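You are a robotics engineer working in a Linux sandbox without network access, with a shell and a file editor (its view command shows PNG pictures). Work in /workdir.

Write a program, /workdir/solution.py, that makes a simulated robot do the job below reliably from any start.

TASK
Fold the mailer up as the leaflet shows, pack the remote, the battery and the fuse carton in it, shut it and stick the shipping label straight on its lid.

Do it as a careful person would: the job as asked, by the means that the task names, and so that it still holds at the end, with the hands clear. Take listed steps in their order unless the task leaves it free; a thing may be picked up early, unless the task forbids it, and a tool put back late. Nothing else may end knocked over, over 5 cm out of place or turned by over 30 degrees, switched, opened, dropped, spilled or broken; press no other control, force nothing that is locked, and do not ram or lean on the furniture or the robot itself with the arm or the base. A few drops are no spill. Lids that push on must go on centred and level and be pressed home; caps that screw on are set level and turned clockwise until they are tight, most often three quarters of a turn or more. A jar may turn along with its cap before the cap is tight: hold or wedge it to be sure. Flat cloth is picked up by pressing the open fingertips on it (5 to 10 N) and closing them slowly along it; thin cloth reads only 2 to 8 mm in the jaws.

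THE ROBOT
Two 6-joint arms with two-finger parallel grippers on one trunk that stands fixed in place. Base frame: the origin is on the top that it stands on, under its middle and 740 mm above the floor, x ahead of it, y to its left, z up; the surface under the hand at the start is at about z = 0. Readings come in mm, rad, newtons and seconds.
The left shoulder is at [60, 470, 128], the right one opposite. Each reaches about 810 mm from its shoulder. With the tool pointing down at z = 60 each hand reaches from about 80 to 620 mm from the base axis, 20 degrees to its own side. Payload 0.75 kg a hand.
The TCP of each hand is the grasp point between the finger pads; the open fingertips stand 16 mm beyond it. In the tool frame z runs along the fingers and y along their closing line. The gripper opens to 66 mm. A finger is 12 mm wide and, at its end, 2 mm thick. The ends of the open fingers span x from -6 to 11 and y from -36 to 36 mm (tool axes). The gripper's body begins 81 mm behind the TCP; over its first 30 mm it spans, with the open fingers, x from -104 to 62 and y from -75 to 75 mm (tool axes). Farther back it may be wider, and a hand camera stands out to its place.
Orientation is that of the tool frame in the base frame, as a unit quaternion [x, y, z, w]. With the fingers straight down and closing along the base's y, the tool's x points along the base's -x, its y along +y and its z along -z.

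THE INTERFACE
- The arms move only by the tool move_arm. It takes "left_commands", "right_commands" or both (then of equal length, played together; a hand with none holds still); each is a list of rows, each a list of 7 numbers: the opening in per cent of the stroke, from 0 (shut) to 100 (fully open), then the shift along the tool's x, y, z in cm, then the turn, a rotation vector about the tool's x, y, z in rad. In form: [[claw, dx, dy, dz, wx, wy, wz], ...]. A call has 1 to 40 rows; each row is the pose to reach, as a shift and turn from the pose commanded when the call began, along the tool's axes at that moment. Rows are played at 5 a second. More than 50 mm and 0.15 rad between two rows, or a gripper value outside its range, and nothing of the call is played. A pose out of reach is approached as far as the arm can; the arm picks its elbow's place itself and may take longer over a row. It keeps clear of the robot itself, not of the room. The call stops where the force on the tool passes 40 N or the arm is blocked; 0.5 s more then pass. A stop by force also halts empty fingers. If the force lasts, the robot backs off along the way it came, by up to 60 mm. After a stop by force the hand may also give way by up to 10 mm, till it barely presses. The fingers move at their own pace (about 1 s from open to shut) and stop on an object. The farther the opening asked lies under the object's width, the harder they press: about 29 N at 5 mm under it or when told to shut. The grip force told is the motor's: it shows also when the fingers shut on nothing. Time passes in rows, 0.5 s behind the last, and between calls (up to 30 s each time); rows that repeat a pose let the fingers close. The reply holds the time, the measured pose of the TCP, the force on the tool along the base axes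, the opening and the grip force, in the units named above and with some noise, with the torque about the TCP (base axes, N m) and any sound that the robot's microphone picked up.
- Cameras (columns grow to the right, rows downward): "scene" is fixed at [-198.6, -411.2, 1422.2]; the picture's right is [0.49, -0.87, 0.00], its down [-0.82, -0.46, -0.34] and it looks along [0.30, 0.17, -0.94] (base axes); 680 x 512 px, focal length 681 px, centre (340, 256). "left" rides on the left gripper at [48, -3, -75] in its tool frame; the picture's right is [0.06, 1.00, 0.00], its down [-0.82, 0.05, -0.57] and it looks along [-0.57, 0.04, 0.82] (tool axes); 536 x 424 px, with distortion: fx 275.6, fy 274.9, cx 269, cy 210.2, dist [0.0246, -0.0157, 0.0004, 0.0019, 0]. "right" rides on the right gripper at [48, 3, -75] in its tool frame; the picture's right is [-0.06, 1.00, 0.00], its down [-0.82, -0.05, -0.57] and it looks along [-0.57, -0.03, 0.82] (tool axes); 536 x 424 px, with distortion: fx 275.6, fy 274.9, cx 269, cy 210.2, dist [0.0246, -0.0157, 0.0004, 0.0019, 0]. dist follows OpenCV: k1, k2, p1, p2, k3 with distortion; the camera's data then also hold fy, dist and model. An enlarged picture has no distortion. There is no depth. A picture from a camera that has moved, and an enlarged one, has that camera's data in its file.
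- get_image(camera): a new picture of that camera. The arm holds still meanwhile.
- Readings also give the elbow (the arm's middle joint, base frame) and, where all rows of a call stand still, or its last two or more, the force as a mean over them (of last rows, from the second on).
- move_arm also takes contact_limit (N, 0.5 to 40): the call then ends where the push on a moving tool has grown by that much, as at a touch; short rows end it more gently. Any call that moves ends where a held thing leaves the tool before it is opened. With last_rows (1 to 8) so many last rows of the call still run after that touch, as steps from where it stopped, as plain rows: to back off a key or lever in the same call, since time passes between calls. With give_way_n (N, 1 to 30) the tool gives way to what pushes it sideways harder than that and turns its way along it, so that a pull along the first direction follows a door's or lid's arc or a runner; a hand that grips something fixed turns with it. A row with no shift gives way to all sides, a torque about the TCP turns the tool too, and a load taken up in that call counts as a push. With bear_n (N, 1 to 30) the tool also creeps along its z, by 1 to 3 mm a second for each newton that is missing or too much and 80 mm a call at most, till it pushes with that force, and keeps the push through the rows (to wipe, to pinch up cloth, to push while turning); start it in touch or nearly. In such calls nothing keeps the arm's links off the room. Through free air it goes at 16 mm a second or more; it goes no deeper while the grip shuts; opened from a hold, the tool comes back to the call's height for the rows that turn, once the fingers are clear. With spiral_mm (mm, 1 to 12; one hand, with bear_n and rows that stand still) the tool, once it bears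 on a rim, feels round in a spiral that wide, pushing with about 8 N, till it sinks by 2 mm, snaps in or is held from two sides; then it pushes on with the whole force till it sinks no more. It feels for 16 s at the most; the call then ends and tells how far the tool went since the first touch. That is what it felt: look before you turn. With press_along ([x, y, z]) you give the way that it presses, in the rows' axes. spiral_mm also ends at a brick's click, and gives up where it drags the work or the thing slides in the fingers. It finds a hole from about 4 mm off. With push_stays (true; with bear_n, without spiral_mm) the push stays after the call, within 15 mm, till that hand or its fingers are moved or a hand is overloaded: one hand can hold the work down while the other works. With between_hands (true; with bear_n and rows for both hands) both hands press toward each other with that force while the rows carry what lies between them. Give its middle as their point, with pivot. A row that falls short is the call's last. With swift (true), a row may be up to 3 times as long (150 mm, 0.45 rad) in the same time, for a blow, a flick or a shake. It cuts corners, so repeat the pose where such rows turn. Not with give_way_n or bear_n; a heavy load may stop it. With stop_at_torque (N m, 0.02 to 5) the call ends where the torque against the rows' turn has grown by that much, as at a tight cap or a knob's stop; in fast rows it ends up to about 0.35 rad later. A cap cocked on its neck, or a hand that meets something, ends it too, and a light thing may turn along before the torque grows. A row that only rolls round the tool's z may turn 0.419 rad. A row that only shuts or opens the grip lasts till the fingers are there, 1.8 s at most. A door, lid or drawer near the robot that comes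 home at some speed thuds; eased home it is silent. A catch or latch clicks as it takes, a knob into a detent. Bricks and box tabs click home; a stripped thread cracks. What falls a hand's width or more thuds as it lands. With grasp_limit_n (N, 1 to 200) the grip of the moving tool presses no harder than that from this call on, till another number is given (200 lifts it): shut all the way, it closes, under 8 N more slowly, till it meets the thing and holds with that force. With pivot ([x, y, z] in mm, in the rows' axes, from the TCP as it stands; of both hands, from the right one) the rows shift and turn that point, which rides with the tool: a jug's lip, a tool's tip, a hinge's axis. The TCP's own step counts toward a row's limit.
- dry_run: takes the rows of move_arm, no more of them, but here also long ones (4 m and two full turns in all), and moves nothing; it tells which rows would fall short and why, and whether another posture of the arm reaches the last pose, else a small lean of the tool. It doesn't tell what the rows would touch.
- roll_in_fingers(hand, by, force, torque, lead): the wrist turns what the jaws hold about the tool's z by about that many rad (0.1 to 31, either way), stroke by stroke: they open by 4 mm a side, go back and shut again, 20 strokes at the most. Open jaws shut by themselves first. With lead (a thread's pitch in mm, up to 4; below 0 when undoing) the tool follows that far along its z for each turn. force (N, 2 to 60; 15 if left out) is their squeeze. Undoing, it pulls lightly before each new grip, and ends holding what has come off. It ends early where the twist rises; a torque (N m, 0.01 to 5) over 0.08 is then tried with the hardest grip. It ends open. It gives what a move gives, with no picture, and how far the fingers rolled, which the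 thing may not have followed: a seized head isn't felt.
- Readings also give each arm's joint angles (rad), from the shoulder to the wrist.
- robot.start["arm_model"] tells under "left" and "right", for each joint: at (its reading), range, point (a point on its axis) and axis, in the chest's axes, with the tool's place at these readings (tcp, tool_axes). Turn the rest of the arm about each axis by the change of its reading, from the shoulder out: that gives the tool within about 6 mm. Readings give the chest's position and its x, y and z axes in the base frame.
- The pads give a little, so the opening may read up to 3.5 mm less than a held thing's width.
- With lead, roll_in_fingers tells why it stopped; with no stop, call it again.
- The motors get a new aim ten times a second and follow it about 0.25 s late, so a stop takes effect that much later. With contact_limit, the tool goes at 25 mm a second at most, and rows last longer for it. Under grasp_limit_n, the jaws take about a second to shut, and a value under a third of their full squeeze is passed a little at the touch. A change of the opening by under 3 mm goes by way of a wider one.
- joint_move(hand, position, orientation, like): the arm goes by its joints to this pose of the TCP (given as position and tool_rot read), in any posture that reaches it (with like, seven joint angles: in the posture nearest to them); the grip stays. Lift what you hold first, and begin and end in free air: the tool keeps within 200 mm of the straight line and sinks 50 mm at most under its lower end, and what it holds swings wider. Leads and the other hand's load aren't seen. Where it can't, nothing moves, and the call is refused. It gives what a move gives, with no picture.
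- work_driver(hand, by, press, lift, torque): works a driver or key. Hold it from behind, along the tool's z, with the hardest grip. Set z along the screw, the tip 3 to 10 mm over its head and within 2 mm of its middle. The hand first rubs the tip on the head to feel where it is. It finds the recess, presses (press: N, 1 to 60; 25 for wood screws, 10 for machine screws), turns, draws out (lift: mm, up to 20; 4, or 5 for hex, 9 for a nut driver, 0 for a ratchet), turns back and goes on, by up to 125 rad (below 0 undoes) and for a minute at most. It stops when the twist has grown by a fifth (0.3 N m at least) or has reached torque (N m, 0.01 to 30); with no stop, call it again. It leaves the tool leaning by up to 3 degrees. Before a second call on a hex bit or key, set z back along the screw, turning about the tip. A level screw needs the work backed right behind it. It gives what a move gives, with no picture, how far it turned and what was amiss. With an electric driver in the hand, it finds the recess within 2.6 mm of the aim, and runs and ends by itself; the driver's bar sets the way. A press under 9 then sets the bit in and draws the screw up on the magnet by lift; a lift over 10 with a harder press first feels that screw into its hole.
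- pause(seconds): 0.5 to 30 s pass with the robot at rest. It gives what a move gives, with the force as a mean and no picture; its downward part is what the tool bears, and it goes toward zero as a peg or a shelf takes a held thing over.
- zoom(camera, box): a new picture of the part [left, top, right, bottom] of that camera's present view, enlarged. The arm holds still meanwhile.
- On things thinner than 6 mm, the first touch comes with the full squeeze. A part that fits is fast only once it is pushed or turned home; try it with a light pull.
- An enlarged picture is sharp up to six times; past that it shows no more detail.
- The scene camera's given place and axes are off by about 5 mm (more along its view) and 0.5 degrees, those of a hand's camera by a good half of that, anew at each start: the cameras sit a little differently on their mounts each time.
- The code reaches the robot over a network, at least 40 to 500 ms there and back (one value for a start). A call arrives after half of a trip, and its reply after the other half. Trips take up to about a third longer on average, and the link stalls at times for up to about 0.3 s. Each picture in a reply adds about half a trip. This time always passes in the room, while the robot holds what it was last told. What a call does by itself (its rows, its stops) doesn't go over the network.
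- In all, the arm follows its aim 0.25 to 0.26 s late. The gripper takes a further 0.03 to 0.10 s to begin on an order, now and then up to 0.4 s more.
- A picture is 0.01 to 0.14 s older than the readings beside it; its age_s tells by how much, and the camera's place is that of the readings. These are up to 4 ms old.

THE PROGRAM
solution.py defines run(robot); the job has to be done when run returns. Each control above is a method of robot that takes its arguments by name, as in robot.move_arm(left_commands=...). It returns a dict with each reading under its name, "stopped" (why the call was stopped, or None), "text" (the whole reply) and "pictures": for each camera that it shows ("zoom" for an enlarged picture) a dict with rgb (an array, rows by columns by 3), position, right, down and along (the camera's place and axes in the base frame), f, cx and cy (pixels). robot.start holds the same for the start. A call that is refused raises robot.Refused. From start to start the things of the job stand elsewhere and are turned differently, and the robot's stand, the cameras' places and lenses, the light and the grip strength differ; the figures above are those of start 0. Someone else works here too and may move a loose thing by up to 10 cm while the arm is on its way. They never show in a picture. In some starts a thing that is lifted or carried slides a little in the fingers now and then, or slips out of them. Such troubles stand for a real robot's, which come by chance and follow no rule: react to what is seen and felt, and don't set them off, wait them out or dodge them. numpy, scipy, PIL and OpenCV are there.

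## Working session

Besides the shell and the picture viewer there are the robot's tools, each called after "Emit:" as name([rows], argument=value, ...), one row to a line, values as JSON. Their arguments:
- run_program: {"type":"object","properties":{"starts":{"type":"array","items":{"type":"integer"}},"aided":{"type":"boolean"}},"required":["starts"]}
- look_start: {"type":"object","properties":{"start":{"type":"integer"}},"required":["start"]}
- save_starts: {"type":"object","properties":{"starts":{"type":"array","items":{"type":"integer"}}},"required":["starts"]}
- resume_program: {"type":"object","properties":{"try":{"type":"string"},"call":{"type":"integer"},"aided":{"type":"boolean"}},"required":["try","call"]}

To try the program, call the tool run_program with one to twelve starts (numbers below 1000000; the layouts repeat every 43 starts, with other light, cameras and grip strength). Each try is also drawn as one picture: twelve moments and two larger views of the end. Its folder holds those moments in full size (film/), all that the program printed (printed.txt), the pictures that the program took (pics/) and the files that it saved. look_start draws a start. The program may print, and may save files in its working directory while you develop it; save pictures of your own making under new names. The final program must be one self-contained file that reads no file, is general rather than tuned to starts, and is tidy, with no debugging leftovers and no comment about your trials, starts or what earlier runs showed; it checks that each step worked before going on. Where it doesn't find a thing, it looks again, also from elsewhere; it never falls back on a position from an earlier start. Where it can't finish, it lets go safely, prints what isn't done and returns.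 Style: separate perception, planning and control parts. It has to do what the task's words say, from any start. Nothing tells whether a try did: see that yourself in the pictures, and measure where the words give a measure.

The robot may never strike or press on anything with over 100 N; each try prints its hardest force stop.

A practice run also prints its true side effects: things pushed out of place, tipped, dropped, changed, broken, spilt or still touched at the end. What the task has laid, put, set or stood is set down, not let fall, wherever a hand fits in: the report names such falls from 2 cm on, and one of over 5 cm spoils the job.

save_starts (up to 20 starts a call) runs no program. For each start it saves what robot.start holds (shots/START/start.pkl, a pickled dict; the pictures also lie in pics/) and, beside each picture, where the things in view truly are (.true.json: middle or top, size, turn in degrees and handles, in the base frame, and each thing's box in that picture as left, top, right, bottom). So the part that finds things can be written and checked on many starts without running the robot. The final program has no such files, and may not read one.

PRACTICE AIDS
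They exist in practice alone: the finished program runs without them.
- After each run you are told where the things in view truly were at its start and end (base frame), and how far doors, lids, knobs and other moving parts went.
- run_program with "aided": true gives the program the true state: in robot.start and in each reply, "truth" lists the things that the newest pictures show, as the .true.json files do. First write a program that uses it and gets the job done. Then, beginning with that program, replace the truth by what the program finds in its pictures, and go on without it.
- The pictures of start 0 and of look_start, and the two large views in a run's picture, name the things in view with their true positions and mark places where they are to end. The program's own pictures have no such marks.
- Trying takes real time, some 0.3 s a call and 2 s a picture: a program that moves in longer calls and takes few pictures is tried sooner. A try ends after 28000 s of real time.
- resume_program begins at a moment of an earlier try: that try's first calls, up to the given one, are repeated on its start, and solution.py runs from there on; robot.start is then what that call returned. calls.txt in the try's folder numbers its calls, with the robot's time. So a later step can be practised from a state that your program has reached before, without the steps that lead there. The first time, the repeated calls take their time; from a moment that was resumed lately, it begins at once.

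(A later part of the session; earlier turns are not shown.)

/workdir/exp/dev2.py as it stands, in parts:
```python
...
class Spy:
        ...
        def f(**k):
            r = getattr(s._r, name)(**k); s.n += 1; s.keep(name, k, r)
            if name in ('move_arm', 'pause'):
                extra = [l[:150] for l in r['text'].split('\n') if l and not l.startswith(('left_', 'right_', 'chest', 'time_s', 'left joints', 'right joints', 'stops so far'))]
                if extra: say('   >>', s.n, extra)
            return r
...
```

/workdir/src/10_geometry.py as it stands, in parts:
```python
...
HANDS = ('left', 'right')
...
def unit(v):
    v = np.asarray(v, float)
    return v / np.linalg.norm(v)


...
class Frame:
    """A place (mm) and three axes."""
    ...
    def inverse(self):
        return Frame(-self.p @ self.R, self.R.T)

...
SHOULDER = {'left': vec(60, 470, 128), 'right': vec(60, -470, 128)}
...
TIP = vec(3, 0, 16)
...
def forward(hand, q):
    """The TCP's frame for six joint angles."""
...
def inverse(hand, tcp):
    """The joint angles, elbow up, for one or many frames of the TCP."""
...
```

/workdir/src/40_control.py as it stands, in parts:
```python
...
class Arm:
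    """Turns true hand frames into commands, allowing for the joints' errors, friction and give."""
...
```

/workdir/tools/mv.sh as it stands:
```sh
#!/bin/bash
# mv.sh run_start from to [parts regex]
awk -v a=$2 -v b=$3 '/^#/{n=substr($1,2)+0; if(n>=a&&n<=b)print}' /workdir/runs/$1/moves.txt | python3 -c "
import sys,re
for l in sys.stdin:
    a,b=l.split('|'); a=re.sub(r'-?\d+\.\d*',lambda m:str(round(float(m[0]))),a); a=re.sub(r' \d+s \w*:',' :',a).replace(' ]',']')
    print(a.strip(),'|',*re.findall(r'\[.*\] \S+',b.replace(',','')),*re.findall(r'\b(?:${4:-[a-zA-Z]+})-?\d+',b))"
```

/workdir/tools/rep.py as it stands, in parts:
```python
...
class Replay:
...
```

```bash
cd /workdir/tools && python3 - <<'E'
from rep import *
for s,n in((56,21),(58,44),(39,49),(39,73)):
    R=Replay(f'034_start{s}'); print([l for l in R.byn[n][3]['text'].split('\n') if 'stopped' in l][0][120:])
    for h in HANDS:
        r=R.byn[n][3]; F=Frame(r[h+'_position'],Rotation.from_quat(r[h+'_tool_rot']).as_matrix()); q=inverse(h,F)
        J=np.array([forward(h,q+d)(TIP)-F(TIP) for d in np.eye(6)*1e-4]).T/1e-4; K=np.linalg.inv(J@np.diag(1/Arm.STIFFNESS)@J.T)
        out=unit((F.p-SHOULDER[h])*(1,1,0)); f=K@out; print('  ',h,round(np.linalg.norm((F.p-SHOULDER[h])[:2])),'lean',F.R[:2,2]@out*57,'radial N/mm',round(f@out,2),'z',round(f[2],2),'kz',round(K[2,2],2))
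E
cd ..; tools/mv.sh 034_start39 55 108 | cut -c1-150 | grep -v -E 'e\[0 0 0\] F.*e\[0 0 0\]' | head -32
```

```text
 commanded pose is now the measured one
#55 111s slide l[177 -87 19] e[3 -4 4] F[0 -1 4] w0 r[-178 83 19] e[-4 1 3] F[0 -1 4] w0 | [391 57 2] 98 t0
#56 113s slide l[154 -63 0] e[0 1 0] F[-2 -2 0] w0 r[-156 66 1] e[-2 2 1] F[-8 9 5] w0 | [391 58 2] 99 t0
#57 115s slide l[90 -121 0] e[3 3 0] F[12 10 8] w0 r[-130 130 1] e[-5 -4 1] F[3 -3 -1] w0 | [392 36 2] 73 t0
#58 118s slide l[89 -125 128] e[2 -2 -2] F[0 0 -4] w0 r[-127 135 128] e[-2 1 -2] F[1 -2 -3] w0 | [392 34 2] 72 t0
#59 :1709 l[227 35 250] e[2 -1 0] F[0 -2 -3] w66 r[-235 -5 252] e[-2 0 2] F[2 0 -2] w66 | [392 34 2] 72 t0
#62 137s slide l[179 -81 127] e[5 1 -3] F[2 8 -1] w0 r[-178 81 130] e[-4 -1 0] F[-1 0 1] w0 | [392 34 2] 72 t0
#63 138s slide l[178 -84 20] e[4 -2 4] F[0 -2 2] w0 r[-175 81 18] e[-1 -1 2] F[1 0 2] w0 | [392 34 2] 72 t0
#64 140s slide l[164 -68 0] e[10 -4 0] F[4 -12 6] w0 r[-156 68 1] e[-2 3 1] F[-7 4 4] w0 | [394 35 2] 73 t0
#65 142s slide l[137 -86 0] e[1 0 0] F[6 8 6] w0 r[-150 82 1] e[-2 -6 1] F[-6 0 5] w0 | [395 26 2] 66 t0
#66 144s slide l[137 -87 125] e[1 -1 -5] F[0 0 -4] w0 r[-149 86 127] e[-1 -2 -3] F[0 0 -3] w0 | [394 27 2] 65 t0
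#67 :1709 l[213 63 247] e[0 2 -3] F[0 -8 2] w66 r[-238 -35 255] e[0 -2 5] F[3 -1 0] w66 | [394 27 2] 65 t0
#70 163s slide l[175 83 128] e[1 1 -2] F[-2 -9 -1] w0 r[-13 -143 129] e[-12 3 -1] F[-5 2 0] w0 | [394 27 2] 65 t0
#71 165s slide l[176 83 15] e[2 1 -1] F[0 0 3] w0 r[-7 -147 10] e[-7 -1 -6] F[-11 3 0] w0 | [394 27 2] 65 t0
#72 167s slide l[163 65 0] e[9 0 0] F[10 14 14] w0 r[-5 -138 2] e[-4 -15 2] F[10 -13 8] w0 | [394 27 2] 65 t0
#74 :1663 l[154 28 168] e[-8 3 -2] F[1 0 -4] w12 r[-39 -117 166] e[4 -1 -4] F[-10 5 -4] w12 | [384 17 2] 48 t0
#75 :1709 l[49 227 252] e[-4 -5 2] F[3 -1 -2] w66 r[-11 -222 245] e[0 2 -5] F[4 4 1] w66 | [384 17 2] 48 t0
#78 192s slide l[179 105 190] e[4 23 60] F[0 -1 2] w0 r[-6 -143 144] e[-6 3 14] F[-4 1 -1] w0 | [384 17 2] 48 t0
#79 193s slide l[201 91 80] e[27 9 64] F[0 -1 2] w0 r[-7 -143 23] e[-7 3 7] F[-6 0 0] w0 | [384 17 2] 48 t0
#80 196s slide l[183 114 37] e[29 49 37] F[2 -7 -2] w0 r[-4 -112 5] e[-4 11 5] F[-1 0 -1] w0 | [384 17 2] 48 t0
#81 199s slide l[63 138 5] e[-42 193 5] F[0 -5 -3] w0 r[-132 -28 4] e[4 9 4] F[7 0 1] w0 | [376 16 2] 43 t0
#82 202s slide l[30 141 144] e[-75 197 14] F[0 0 -3] w0 r[-131 -24 139] e[6 12 9] F[-1 -1 -4] w0 | [376 16 2] 43 t0
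#83 :1709 l[47 278 324] e[38 49 74] F[-8 3 -8] w66 r[-9 -221 260] e[-16 10 10] F[4 4 1] w66 | [376 16 2] 43 t0
#86 :1709 l[178 118 312] e[-8 -6 62] F[-2 11 -9] w66 r[-200 -111 262] e[-1 16 12] F[-5 -1 -2] w66 | [376 16 2] 43 t0
#89 220s slide l[159 113 182] e[-15 31 52] F[2 -8 2] w0 r[-6 -141 137] e[-6 5 7] F[-10 1 -3] w0 | [376 16 2] 43 t0
#90 222s slide l[188 105 73] e[14 23 57] F[0 -1 2] w0 r[-6 -141 25] e[-6 5 9] F[2 1 2] w0 | [376 16 2] 43 t0
#91 224s slide l[167 128 30] e[14 64 30] F[2 -7 -1] w0 r[-1 -114 7] e[-1 9 7] F[-6 0 1] w0 | [376 16 2] 43 t0
#92 228s slide l[60 143 3] e[-54 192 3] F[2 -7 1] w0 r[-122 -43 4] e[7 7 4] F[7 0 0] w0 | [374 17 2] 42 t0
#93 230s slide l[22 145 140] e[-92 193 10] F[1 0 -3] w0 r[-123 -39 136] e[5 10 6] F[1 0 -3] w0 | [374 17 2] 42 t0
#94 :1709 l[48 278 318] e[39 48 68] F[-5 2 -5] w66 r[-1 -221 259] e[-13 9 9] F[3 4 2] w66 | [374 17 2] 42 t0
#97 :1709 l[176 117 307] e[-10 -5 57] F[0 11 -8] w66 r[-200 -116 261] e[-1 14 11] F[-4 0 -1] w66 | [374 17 2] 42 t0
#100 251s slide l[162 112 178] e[-12 30 48] F[1 -9 3] w0 r[-4 -144 138] e[-4 2 8] F[-10 0 -2] w0 | [374 17 2] 42 t0
#101 253s slide l[191 105 70] e[17 23 54] F[0 -2 3] w0 r[-5 -144 23] e[-5 2 7] F[2 0 3] w0 | [374 17 2] 42 t0Traceback (most recent call last):
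  File "<stdin>", line 7, in <module>
ValueError: matmul: Input operand 1 has a mismatch in its core dimension 0, with gufunc signature (n?,k),(k,m?)->(n?,m?) (size 3 is different from 2)
```

View /workdir/runs/034_start39/film.png

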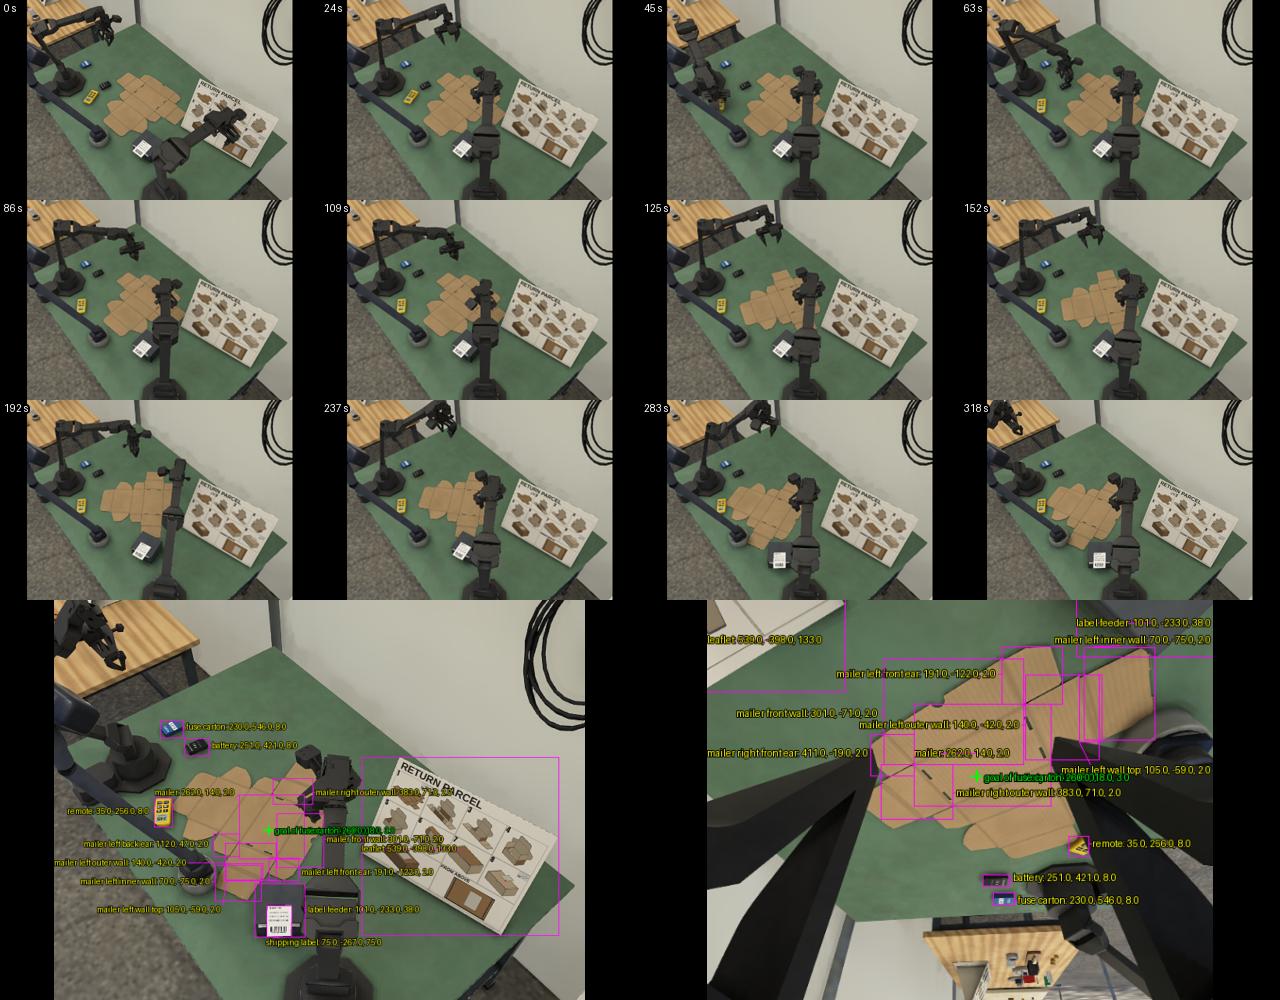

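```bash
cd /workdir && ls && wc -l src/*
```

```text
__pycache__
exp
mk.sh
old
pics
runs
shots
solution.py
src
start0
state
tools
  249 src/10_geometry.py
  297 src/20_perception.py
  203 src/25_mailer.py
  292 src/30_planning.py
  307 src/33_steps.py
  165 src/36_handling.py
  174 src/40_control.py
  305 src/50_job.py
 1992 total
```

```bash
cd /workdir && cat src/10_geometry.py src/30_planning.py
```

```text
"""Folds a roll-end mailer, packs it, shuts it and labels it, with two arms."""
import re
from collections import Counter
from functools import partial
from itertools import product

import cv2
import numpy as np
from scipy.ndimage import map_coordinates
from scipy.optimize import least_squares
from scipy.spatial import ConvexHull
from scipy.spatial.transform import Rotation

# ======================================================================
# Geometry: rotations, the arms and the die line of the mailer
# ======================================================================
HANDS = ('left', 'right')
OTHER = {'left': 'right', 'right': 'left'}
SIDE = {'left': -1, 'right': 1}
DEG = np.pi / 180


def vec(*values):
    return np.array(values, float)


UP = vec(0, 0, 1)


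def unit(v):
    v = np.asarray(v, float)
    return v / np.linalg.norm(v)


def wrap(angle):
    return (angle + np.pi) % (2 * np.pi) - np.pi


def rot(v):
    return cv2.Rodrigues(np.array(v, float))[0]


def rot_vector(R):
    return Rotation.from_matrix(R).as_rotvec()


def rot_about(axis, angle):
    i, j = (axis + 1) % 3, (axis + 2) % 3
    R = np.zeros(np.shape(angle) + (3, 3))
    R[..., axis, axis] = 1
    R[..., i, i] = R[..., j, j] = np.cos(angle)
    R[..., j, i], R[..., i, j] = np.sin(angle), -np.sin(angle)
    return R


rot_x, rot_y, rot_z = (partial(rot_about, axis) for axis in range(3))


class Frame:
    """A place (mm) and three axes."""

    def __init__(self, p=(0, 0, 0), R=np.eye(3)):
        self.p, self.R = np.array(p, float), R

    def __matmul__(self, other):
        return Frame(self.p + self.R @ other.p, self.R @ other.R)

    def __call__(self, points):
        return np.asarray(points, float) @ self.R.T + self.p

    def local(self, points):
        return (np.asarray(points, float) - self.p) @ self.R

    def inverse(self):
        return Frame(-self.p @ self.R, self.R.T)

    def shifted(self, by):
        return Frame(self.p + by, self.R)

    def toward(self, other, share):
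        turn = rot_vector(self.R.T @ other.R)
        return Frame(self.p + (other.p - self.p) * share, self.R @ rot(turn * share))

    @property
    def yaw(self):
        return np.arctan2(self.R[1, 0], self.R[0, 0])


def on_table(x, y, yaw, z=0):
    return Frame((x, y, z), rot_z(yaw))


# ---- The arms. A hand's frame has the tool's axes and lies between the ends of the fingers.
SHOULDER = {'left': vec(60, 470, 128), 'right': vec(60, -470, 128)}
JOINT_SIGNS = {'left': vec(-1, 1, 1, -1, 1, -1), 'right': np.ones(6)}
UPPER_ARM, CRANK, FOREARM, WRIST_TO_TCP = 305.9, 0.1959, 300.0, 199.7
TIP = vec(3, 0, 16)
STROKE = 66.0


def forward(hand, q):
    """The TCP's frame for six joint angles."""
    waist = rot_z(q[0])
    forearm = waist @ rot_y(q[1] + q[2])
    wrist = SHOULDER[hand] + waist @ rot_y(q[1] + CRANK)[:, 2] * UPPER_ARM + forearm[:, 2] * FOREARM
    R = forearm @ rot_z(q[3]) @ rot_y(q[4]) @ rot_z(q[5])
    return Frame(wrist + R[:, 2] * WRIST_TO_TCP, R)


def inverse(hand, tcp):
    """The joint angles, elbow up, for one or many frames of the TCP."""
    x, y, z = np.moveaxis(tcp.p - tcp.R[..., 2] * WRIST_TO_TCP - SHOULDER[hand], -1, 0)
    waist, out = np.arctan2(y, x), np.hypot(x, y)
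    bend = np.arccos(np.clip((out ** 2 + z ** 2 - UPPER_ARM ** 2 - FOREARM ** 2) / (2 * UPPER_ARM * FOREARM), -1, 1))
    lean = np.arctan2(out, z) - np.arctan2(FOREARM * np.sin(bend), UPPER_ARM + FOREARM * np.cos(bend))
    M = rot_y(-lean - bend) @ rot_z(-waist) @ tcp.R
    return np.stack([waist, lean - CRANK, bend + CRANK, np.arctan2(M[..., 1, 2], M[..., 0, 2]),
                     np.arccos(np.clip(M[..., 2, 2], -1, 1)), np.arctan2(M[..., 2, 1], -M[..., 2, 0])], -1)


def corners(xs, ys, zs):
    return np.array(list(product(xs, ys, zs)), float)


def wire(points, step=16):
    """Points along the edges of the convex body that these span."""
    hull = ConvexHull(points)
    edges = {tuple(sorted(pair)) for face in hull.simplices for pair in zip(face, np.roll(face, 1))}
    lines = [np.linspace(a, b, int(np.linalg.norm(b - a) / step) + 2) for a, b in hull.points[list(edges), :]]
    return np.unique(np.concatenate(lines).round(2), axis=0)


FINGER = np.concatenate([corners((-5, 5), (0, 1.5), [0]), corners((-25, 20), (6, 27), [-55]),
                         corners((-31, 25), (8, 27), [-69]), corners((-21, 15), (10, 27), [-90])])
GRIPPER = [corners((-21, 15), (-75, 75), (-114, -90)), corners((-33, 33), (-33, 33), (-235, -114)),
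           corners((15, 59), (-23, 23), (-130, -85)),
           np.r_[corners([-107], (-24, 24), (-155, -115)), corners([-30], (-45, 45), (-150, -115))]]
FINGER_WIRE, GRIPPER_WIRE = wire(FINGER, 25), np.concatenate([wire(part, 40) for part in GRIPPER])


def both_fingers(points, opening):
    return [(points + (0, opening / 2, 0)) * (1, s, 1) for s in (1, -1)]


# ---- The loose things. An item's frame lies on the table, with x along its short side.
ITEMS = {'remote': vec(48, 100, 16), 'battery': vec(40, 66, 16), 'fuse carton': vec(42, 60, 16)}
LABEL, FEEDER = vec(58, 80, 0), vec(120, 118, 75)
FEEDER_LIP = -16.5  # along the label's y; beyond it the label hangs free


def rectangle(size, z=0):
    return np.array([(x * size[0] / 2, y * size[1] / 2, z) for x, y in ((-1, -1), (1, -1), (1, 1), (-1, 1))])


def feeder_outline(label):
    return label(rectangle(FEEDER) + (0, FEEDER_LIP + FEEDER[1] / 2, 0))


def along_edges(outline, step, shortest=9):
    """Points spread along a closed outline, and the outline's direction at each."""
    points, directions = [], []
    for a, b in zip(outline, np.roll(outline, -1, 0)):
        length = np.linalg.norm(b - a)
        if length >= shortest:
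            count = max(1, int(length / step))
            points += [a + (b - a) * (i + 0.5) / count for i in range(count)]
            directions += [(b - a) / length] * count
    return np.array(points), np.array(directions)


# ---- The mailer. Its frame lies on the table under the floor's middle: u to its right, v toward the lid.
CARD = 3.0


def both_halves(half):
    return half + [(-u, v) for u, v in reversed(half) if u]


def die_line():
    """Each panel as (parent, point on its crease, the crease's axis, outline), all as it lies flat."""
    notch = [(0, -119), (5.5, -120.5), (9.5, -124.5), (11, -130)]
    panels = {
        'floor': (None, (0, 0), (1, 0), both_halves([(98.3, -59), (98.3, 59)])),
        'front': ('floor', (0, -59), (-1, 0), both_halves(notch + [(95, -130), (95, -59)])),
        'back': ('floor', (0, 59), (1, 0), both_halves([(95, 59), (95, 130)])),
        'lid': ('back', (0, 130), (1, 0), both_halves([(87.2, 130), (87.2, 244.5)])),
        'tuck': ('lid', (0, 244.5), (1, 0),
                 both_halves([(82.2, 244.5), (82.3, 286), (81, 294.8), (76.2, 302.4), (69, 307.5), (60, 309.3)])),
    }
    ear = [(95, 62.6), (145.8, 62.6), (149.6, 66.5), (149.6, 112), (124.8, 125.7), (95, 127.6)]
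    wing = [(87.2, 133), (97, 134.3), (107, 138.2), (117.3, 144.7), (128.4, 154.7), (138.7, 166.8),
            (148.7, 181.4), (148.7, 216), (87.2, 238.2)]
    for s in (1, -1):
        for name, parent, u, outline in (
                ('outer', 'floor', 98.3, [(98.3, -60.3), (169.4, -60.3), (169.4, 60.3), (98.3, 60.3)]),
                ('rim', ('outer', s), 169.4, [(169.4, -55.9), (176.2, -55.9), (176.2, 55.9), (169.4, 55.9)]),
                ('inner', ('rim', s), 176.2, [(176.2, -55.9), (244.8, -53), (244.8, 53), (176.2, 55.9)]),
                ('back ear', 'back', 95, ear),
                ('front ear', 'front', 95, [(a, -b) for a, b in reversed(ear)]),
                ('wing', 'lid', 87.2, wing)):
            panels[name, s] = (parent, (s * u, 0), (0, -s), [(s * a, b) for a, b in outline[::s]])
    return panels


PANELS = die_line()
BLANK = np.array(both_halves([
    (0, -119), (5.5, -120.5), (9.5, -124.5), (11, -130), (95, -130), (95, -127.6), (124.8, -125.7), (149.6, -112),
    (149.6, -66.5), (145.8, -62.6), (145.8, -60.3), (169.4, -60.3), (170, -55.9), (244.8, -53), (244.8, -42.8),
    (247.9, -40.4), (247.9, -21.8), (244.8, -19.3), (244.8, 19.3), (247.9, 21.8), (247.9, 40.4), (244.8, 42.8),
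    (244.8, 53), (170, 55.9), (169.4, 60.3), (145.8, 60.3), (145.8, 62.6), (149.6, 66.5), (149.6, 112),
    (124.8, 125.7), (95, 127.6), (97, 134.3), (107, 138.2), (117.3, 144.7), (128.4, 154.7), (138.7, 166.8),
    (148.7, 181.4), (148.7, 216), (87.2, 238.2), (87.2, 244.5), (82.2, 244.5), (82.3, 286), (81, 294.8),
    (76.2, 302.4), (69, 307.5), (60, 309.3)]))


PANEL_RIMS = {name: along_edges(np.array([(u, v, CARD / 2) for u, v in panel[3]]), 10, 4)[0]
              for name, panel in PANELS.items()}


def crease(name, angle):
    _, point, axis, _ = PANELS[name]
    R, p = rot(vec(*axis, 0) * angle * DEG), vec(*point, CARD / 2)
    return Frame(p - R @ p, R)


def panel_frame(name, angles):
    """What carries a panel from where it lies flat to where the creases' angles (degrees) put it."""
    return panel_frame(PANELS[name][0], angles) @ crease(name, angles.get(name, 0)) if name else Frame()


class Mailer:
    """Where the mailer stands, how far its creases are folded, and the steps that a picture can't vouch for."""

    def __init__(self, frame, angles=(), done=()):
        self.frame, self.angles, self.done = frame, {**dict.fromkeys(PANELS, 0.0), **dict(angles)}, set(done)

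    def changed(self, frame=None, angles=(), done=()):
        return Mailer(frame or self.frame, {**self.angles, **dict(angles)}, self.done | set(done))

    def points(self):
        """Points on the rims of all panels, in the mailer's own frame."""
        return np.concatenate([panel_frame(name, self.angles)(rim) for name, rim in PANEL_RIMS.items()])


def as_seen_by(hand, angles):
    """The angles, named so that side 1 is this hand's side."""
    return {(name if isinstance(name, str) else (name[0], name[1] * SIDE[hand])): angle for name, angle in angles.items()}


# ======================================================================
# Planning: ways for the hands, and the room that they need
# ======================================================================
JOINT_LOW, JOINT_HIGH = vec(-3.0, -1.7, -3.0, -2.95, 0.2, -2.95), vec(3.0, 1.2, 2.95, 2.95, 2.15, 2.95)
REACH = 600
AMPLE = 14  # mm to spare beyond which more is no better
FAST = 235
DOWN = np.diag([1., -1, -1])
MIRROR = vec(-1, 1, 1)


class Way:
    """A point on a hand's way: its frame, the opening in mm, and the force in N to push with."""

    def __init__(self, frame, opening, push=(0, 0, 0)):
        self.frame, self.opening, self.push = frame, opening, vec(*push)

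    def but(self, up=0, opening=None, push=(0, 0, 0)):
        return Way(self.frame.shifted(UP * up), self.opening if opening is None else opening, push)

    def placed(self, frame):
        return Way(frame @ self.frame, self.opening, frame.R @ self.push)

    def on_side_of(self, hand):
        if hand == 'right':
            return self
        return Way(Frame(self.frame.p * MIRROR, MIRROR[:, None] * self.frame.R * (1, -1, 1)), self.opening, self.push * MIRROR)

    def points(self):
        return self.frame(np.concatenate([GRIPPER_WIRE, *both_fingers(FINGER_WIRE, self.opening)]))


def hand_axes(lean, camera):
    """The axes of a hand that leans toward (x, y) by so many degrees, with its camera on the side of this bearing."""
    return rot(vec(-lean[1], lean[0], 0) * DEG) @ rot_z(camera * DEG) @ DOWN


def way(point, lean=(0, 0), camera=0, opening=0, finger=(0, 0), push=(0, 0, 0)):
    """The way that puts the middle of the fingertips at a point, or else the tip that lies toward `finger`."""
    R = hand_axes(lean, camera)
    return Way(Frame(vec(*point) - R[:, 1] * np.sign(R[:2, 1] @ finger) * opening / 2, R), opening, push)


HOME = way((230, 15, 250), (10, 0), 0, STROKE)
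BESIDE = way((170, -70, 150), (10, -4), 0, 40)


class Plan:
    """A step's moves in the mailer's frame. The worker's and the helper's ways each have +u on their own side."""

    def __init__(self, hand):
        self.hand, self.moves, self.result, self.done = hand, [], {}, set()
        self.worker = self.helper = HOME

    def go(self, worker=(), helper=(), brace=0, **how):
        """Adds a move. With `brace`, the helper leans against that share of the worker's push."""
        if brace:
            helper = [self.helper.but(push=self.helper.push * UP + brace * w.push * (1, -1, 0)) for w in worker]
        self.worker, self.helper = [self.worker, *worker][-1], [self.helper, *helper][-1]
        ways = {hand: [w.on_side_of(hand) for w in ways]
                for hand, ways in ((self.hand, worker), (OTHER[self.hand], helper)) if ways}
        self.moves.append((ways, how))

    def hold(self, spot, force):
        """The helper, from above this spot, pins it down."""
        self.go(helper=[spot.but(12)], learn=0.4)
        self.go(helper=[spot.but(push=-UP * force * share) for share in (0, 0.5, 1)], speed=50)

    def leave(self, worker=(), helper=()):
        self.go([*worker, HOME], [*helper, HOME], speed=FAST)

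    def expect(self, angles):
        self.result.update(as_seen_by(self.hand, angles))

    def ways(self):
        return {hand: [w for ways, _ in self.moves for w in ways.get(hand, ())] for hand in HANDS}


def pose_of(frame):
    return vec(*frame.p[:2], frame.yaw)


def carried(points, poses):
    """The points as each pose (x, y, yaw) on the table carries them."""
    flat = (points[:, 0] + 1j * points[:, 1]) * np.exp(1j * poses[:, 2:]) + poses[:, :1] + 1j * poses[:, 1:2]
    return np.stack(np.broadcast_arrays(flat.real, flat.imag, points[:, 2]), -1)


def undersides(points, cell=12):
    """Of the points over each small square of the table, the lowest."""
    points = points[points[:, 2].argsort()]
    return points[np.unique((points[:, :2] // cell) @ (1, 1000), return_index=True)[1]]


def swept(ways):
    return undersides(np.concatenate([w.points() for some in ways.values() for w in some]))


def reach_slack(ways, poses=np.zeros((1, 3))):
    """For each pose of the ways' frame, about how many mm the arms have to spare in reach and joint range."""
    slack = np.full(len(poses), np.inf)
    for hand, some in ways.items():
        frames = [w.frame @ Frame(-TIP) for w in some]
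        tcp = Frame(carried(np.array([f.p for f in frames]), poses), rot_z(poses[:, 2:]) @ np.array([f.R for f in frames]))
        q, wrist = inverse(hand, tcp), tcp.p - tcp.R[..., 2] * WRIST_TO_TCP - SHOULDER[hand]
        slack = np.min([slack, REACH - np.linalg.norm(wrist, axis=-1).max(1),
                        150 * np.minimum(q - JOINT_LOW, JOINT_HIGH - q).min((1, 2))], 0)
    return slack


class Room:
    """What stands on the table: for each thing its height and every place's distance from it."""
    MARGIN = 12

    def __init__(self, things=()):
        self.things = dict(things)

    def adding(self, name, covered, height):
        outside, inside = (cv2.distanceTransform(mask.astype('u1'), cv2.DIST_L2, 5) for mask in (~covered, covered))
        return Room({**self.things, name: (height, (np.minimum(outside, 1000) - inside) * MAP_STEP)})

    def without(self, *names):
        return Room({name: thing for name, thing in self.things.items() if name not in names})

    def only(self, *names):
        return Room({name: self.things[name] for name in names if name in self.things})

    def gaps(self, points):
        cells = np.moveaxis(map_cells(points), -1, 0)[::-1]
        gaps = np.full(points.shape[:-1], 500.0)
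        for height, distance in self.things.values():
            near = points[..., 2] < height + 60
            found = map_coordinates(distance, cells[:, near], order=1, mode='nearest')
            gaps[near] = np.minimum(gaps[near], np.maximum(found, points[near][:, 2] - height))
        return gaps

    def slack(self, ways, poses=np.zeros((1, 3)), also=np.zeros((0, 3))):
        """For each pose of the ways' frame, the mm to spare for the arms, and for further points that go along."""
        gaps = self.gaps(carried(undersides(np.r_[swept(ways), also]), poses)).min(1)
        return np.minimum(gaps - self.MARGIN, reach_slack(ways, poses))


def fixtures(clear, mailer, items, label):
    """The room without the loose things: whatever is neither clear table nor one of them counts as tall."""
    bases = [SHOULDER[hand] for hand in HANDS]
    known = clear | map_area(mailer.frame(SLABS['blank'].points), 25) | map_area(feeder_outline(label), 40) | map_discs(bases, 175)
    for name, frame in items.items():
        known |= map_area(frame(rectangle(ITEMS[name])), 30)
    tall = cv2.morphologyEx((~known).astype('u1'), cv2.MORPH_OPEN, np.ones((7, 7))) > 0
    room = Room().adding('tall', tall | map_discs([np.zeros(3)], 50), 1000)
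    return room.adding('plates', map_discs(bases, 125), 25).adding('bases', map_discs(bases, 85), 200)


def furnish(room, items, label):
    room = room.adding('feeder', map_area(feeder_outline(label)) | map_area(label(rectangle(LABEL))), FEEDER[2])
    for name, frame in items.items():
        room = room.adding(name, map_area(frame(rectangle(ITEMS[name]))), ITEMS[name][2])
    return room


# ---- Where the mailer should stand, and how it gets there
BEST_STATION = vec(300, 0, -90 * DEG)
STATIONS = BEST_STATION + corners(np.arange(-60, 61, 15), np.arange(-165, 166, 15), np.arange(-35, 36, 7) * DEG)


def coming_steps(mailer, count=9):
    """For each of the next steps, the ways to choose from, and points on the mailer as it should be by then."""
    for later in range(count):
        plans = next_plans(mailer)
        if later and next_step(mailer)[0] is break_side:
            del plans[1:]
        if plans:
            yield [plan.ways() for plan in plans], mailer.points()
            mailer = mailer.changed(None, plans[0].result, plans[0].done)


def best_station(room, steps):
    """The pose with room for the first of the steps and, as far as can be, for those after it."""
    poses = STATIONS
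    score = -np.linalg.norm((poses - BEST_STATION) * (1, 1, 300), axis=1) / 40
    for later, (choices, points) in enumerate(steps):
        slack = np.minimum(np.max([room.slack(ways, poses, points) for ways in choices], 0), AMPLE)
        if later:
            score += 0.8 ** later * (np.maximum(slack, 0) + 20 * (slack > 3))
        else:
            good = slack > slack.max() - 8
            poses, score = poses[good], (score + 2 * slack)[good]
    return poses[score.argmax()]


def slide_path(room, mailer, goal):
    """Poses that take the mailer to the goal, well clear of what is fixed and if possible of the items."""
    start, middle = pose_of(mailer.frame), vec(0, 50, 0)
    points = undersides(mailer.points(), 20) - middle
    fixed, loose = room.without(*ITEMS), room.only(*ITEMS)
    turn, tries = wrap(goal[2] - start[2]), []
    for by in [turn] + [turn - np.sign(turn) * 2 * np.pi] * int(abs(turn) > 2):
        ends = np.array([start, (*goal[:2], start[2] + by)])
        ends[:, :2] = carried(middle[None], ends)[:, 0, :2]
        share = np.linspace(0, 1, 12 + int(abs(by) * 9))
        waves = np.sin(np.pi * share[:, None] * np.arange(1, 6))

        def path(x):
            return np.linspace(*ends, len(share)) + waves @ x.reshape(-1, 3) / (1, 1, 250)

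        def misfit(x):
            moved = carried(points, path(x))
            return np.r_[np.maximum(30 - fixed.gaps(moved).min(1), 0), 0.1 * np.maximum(30 - loose.gaps(moved).min(1), 0),
                         0.2 * (np.diff(path(x), axis=0) * (1, 1, 250)).ravel()]

        fit = least_squares(misfit, np.zeros(15), x_scale=30, max_nfev=20)
        tries.append((fit.cost, path(fit.x)))
    poses = min(tries, key=lambda t: t[0])[1]
    return np.c_[carried(-middle[None], poses)[:, 0, :2], poses[:, 2]]


# Inner corners of the flat mailer: where a fingertip is set down, and where it then lodges.
NOOKS = {'behind': ((174, 82, 0), (153.5, 64.5, 0)), 'before': ((174, -82, 0), (153.5, -64.5, 0)),
         'tuck': ((108, 260, 0), (90, 246, 0)), 'thumb': ((0, -146, 0), (0, -123, 0))}
NOOK_PAIRS = [('behind', 'before'), ('tuck', 'before'), ('behind', 'thumb'), ('tuck', 'thumb')]


def arms_apart(tips):
    """For rows of places of both hands, how far each is from the other arm, seen from above."""
    gaps = []
    for hand in HANDS:
        arm, to = ((tips[h] - SHOULDER[hand])[:, :2] for h in (hand, OTHER[hand]))
        share = np.clip((arm * to).sum(1) / (arm * arm).sum(1), 0, 1)
        gaps.append(np.linalg.norm(to - arm * share[:, None], axis=1))
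    return np.min(gaps, 0)


def run_length(slack):
    """The last index up to which there is room, and the least slack till then."""
    end = np.argmax(np.r_[slack, -1] < 0) - 1
    return end, slack[:end + 1].min(initial=AMPLE)


def nook_posture(room, hand, track):
    """The axes in which a hand can follow a nook farthest, and its slack along the track."""
    options = []
    x, y, _ = SHOULDER[hand] - track[:12, 1].mean(0)
    for lean, veer, camera in product((16, 5), (0, -35, 35), (90, -90)):
        bearing = np.arctan2(y, x) / DEG + veer
        tip = way((0, 0, 0), rot_z(bearing * DEG)[:2, 0] * lean, bearing + camera)
        slack = np.min([room.slack({hand: [tip]}, track[:, lodged]) for lodged in (0, 1)], 0)
        options.append((run_length(slack), tip.frame.R, slack))
    return max(options, key=lambda option: option[0])[1:]


def cage(room, path):
    """How far along the path two fingertips in facing nooks can take the flat mailer, and the moves for that."""
    tracks = {(nook, s): carried(np.array(NOOKS[nook]) * (s, 1, 1), path) for nook, s in product(NOOKS, (1, -1))}
    postures = {(hand, nook): nook_posture(room, hand, tracks[nook]) for hand, nook in product(HANDS, tracks)}

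    def merit(nooks):
        apart = arms_apart({hand: tracks[nook][:, 1] for hand, nook in nooks.items()})
        return run_length(np.min([apart - 195, *(postures[pair][1] for pair in nooks.items())], 0))

    def tip(hand, i, lodged, push=(0, 0, 0)):
        return Way(Frame(tracks[nooks[hand]][i, lodged], postures[hand, nooks[hand]][0]), 0, push)

    def pressing(hand, i):
        own, other = (tracks[nooks[h]][:, 1] for h in (hand, OTHER[hand]))
        return tip(hand, i, 1, 4 * unit(other[i] - own[i]) + 2 * unit(np.gradient(own, axis=0)[i]) * (0 < i < end) - 6 * UP)

    nooks = max((dict(zip(hands, zip(pair, (s, -s)))) for pair, s, hands in product(NOOK_PAIRS, (1, -1), (HANDS, HANDS[::-1]))), key=merit)
    end = merit(nooks)[0]
    return end, [({hand: [tip(hand, 0, 0).but(130)] for hand in HANDS}, dict(speed=FAST, by_joints=True)),
                 ({hand: [tip(hand, 0, 0).but(16)] for hand in HANDS}, dict(speed=FAST, learn=0.4)),
                 ({hand: [tip(hand, 0, 0).but(up, push=-force * UP) for up, force in ((7, 0), (3, 0), (1, 0), (0, 3), (0, 6))]
                  + [pressing(hand, 0)] for hand in HANDS}, dict(speed=45)),
                 ({hand: [pressing(hand, i) for i in range(1, end + 1)] for hand in HANDS}, dict(speed=90)),
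                 ({hand: [tip(hand, end, 1).but(up) for up in (0, 3, 8, 130)] for hand in HANDS}, {})]


def tow(room, mailer, path):
    """The path's end, and the moves that take the mailer there by its standing front wall."""
    options = []
    for hand in HANDS:
        def grip(i, angle, up, opening):
            return wall_grip(angle, 40).but(up, opening).on_side_of(hand).placed(on_table(*path[i]))

        front, aside = mailer.angles['front'], BESIDE.on_side_of(hand)
        moves = [([aside.placed(mailer.frame), grip(0, front, 45, 40), grip(0, front, 0, 40)], dict(speed=FAST, learn=0.3)),
                 ([grip(0, 88, 0, 20)], {}), ([grip(0, 88, 0, 0)], {}),
                 ([grip(i, 88, 1, 0) for i in range(len(path))], dict(speed=80, turn=0.25)),
                 ([grip(-1, 88, 0, 30)], {}), ([grip(-1, 88, 45, 30), aside.placed(on_table(*path[-1]))], dict(speed=FAST))]
        options.append((room.slack({hand: [w for ways, _ in moves for w in ways]})[0], [({hand: ways}, how) for ways, how in moves]))
    return len(path) - 1, max(options, key=lambda option: option[0])[1]
```

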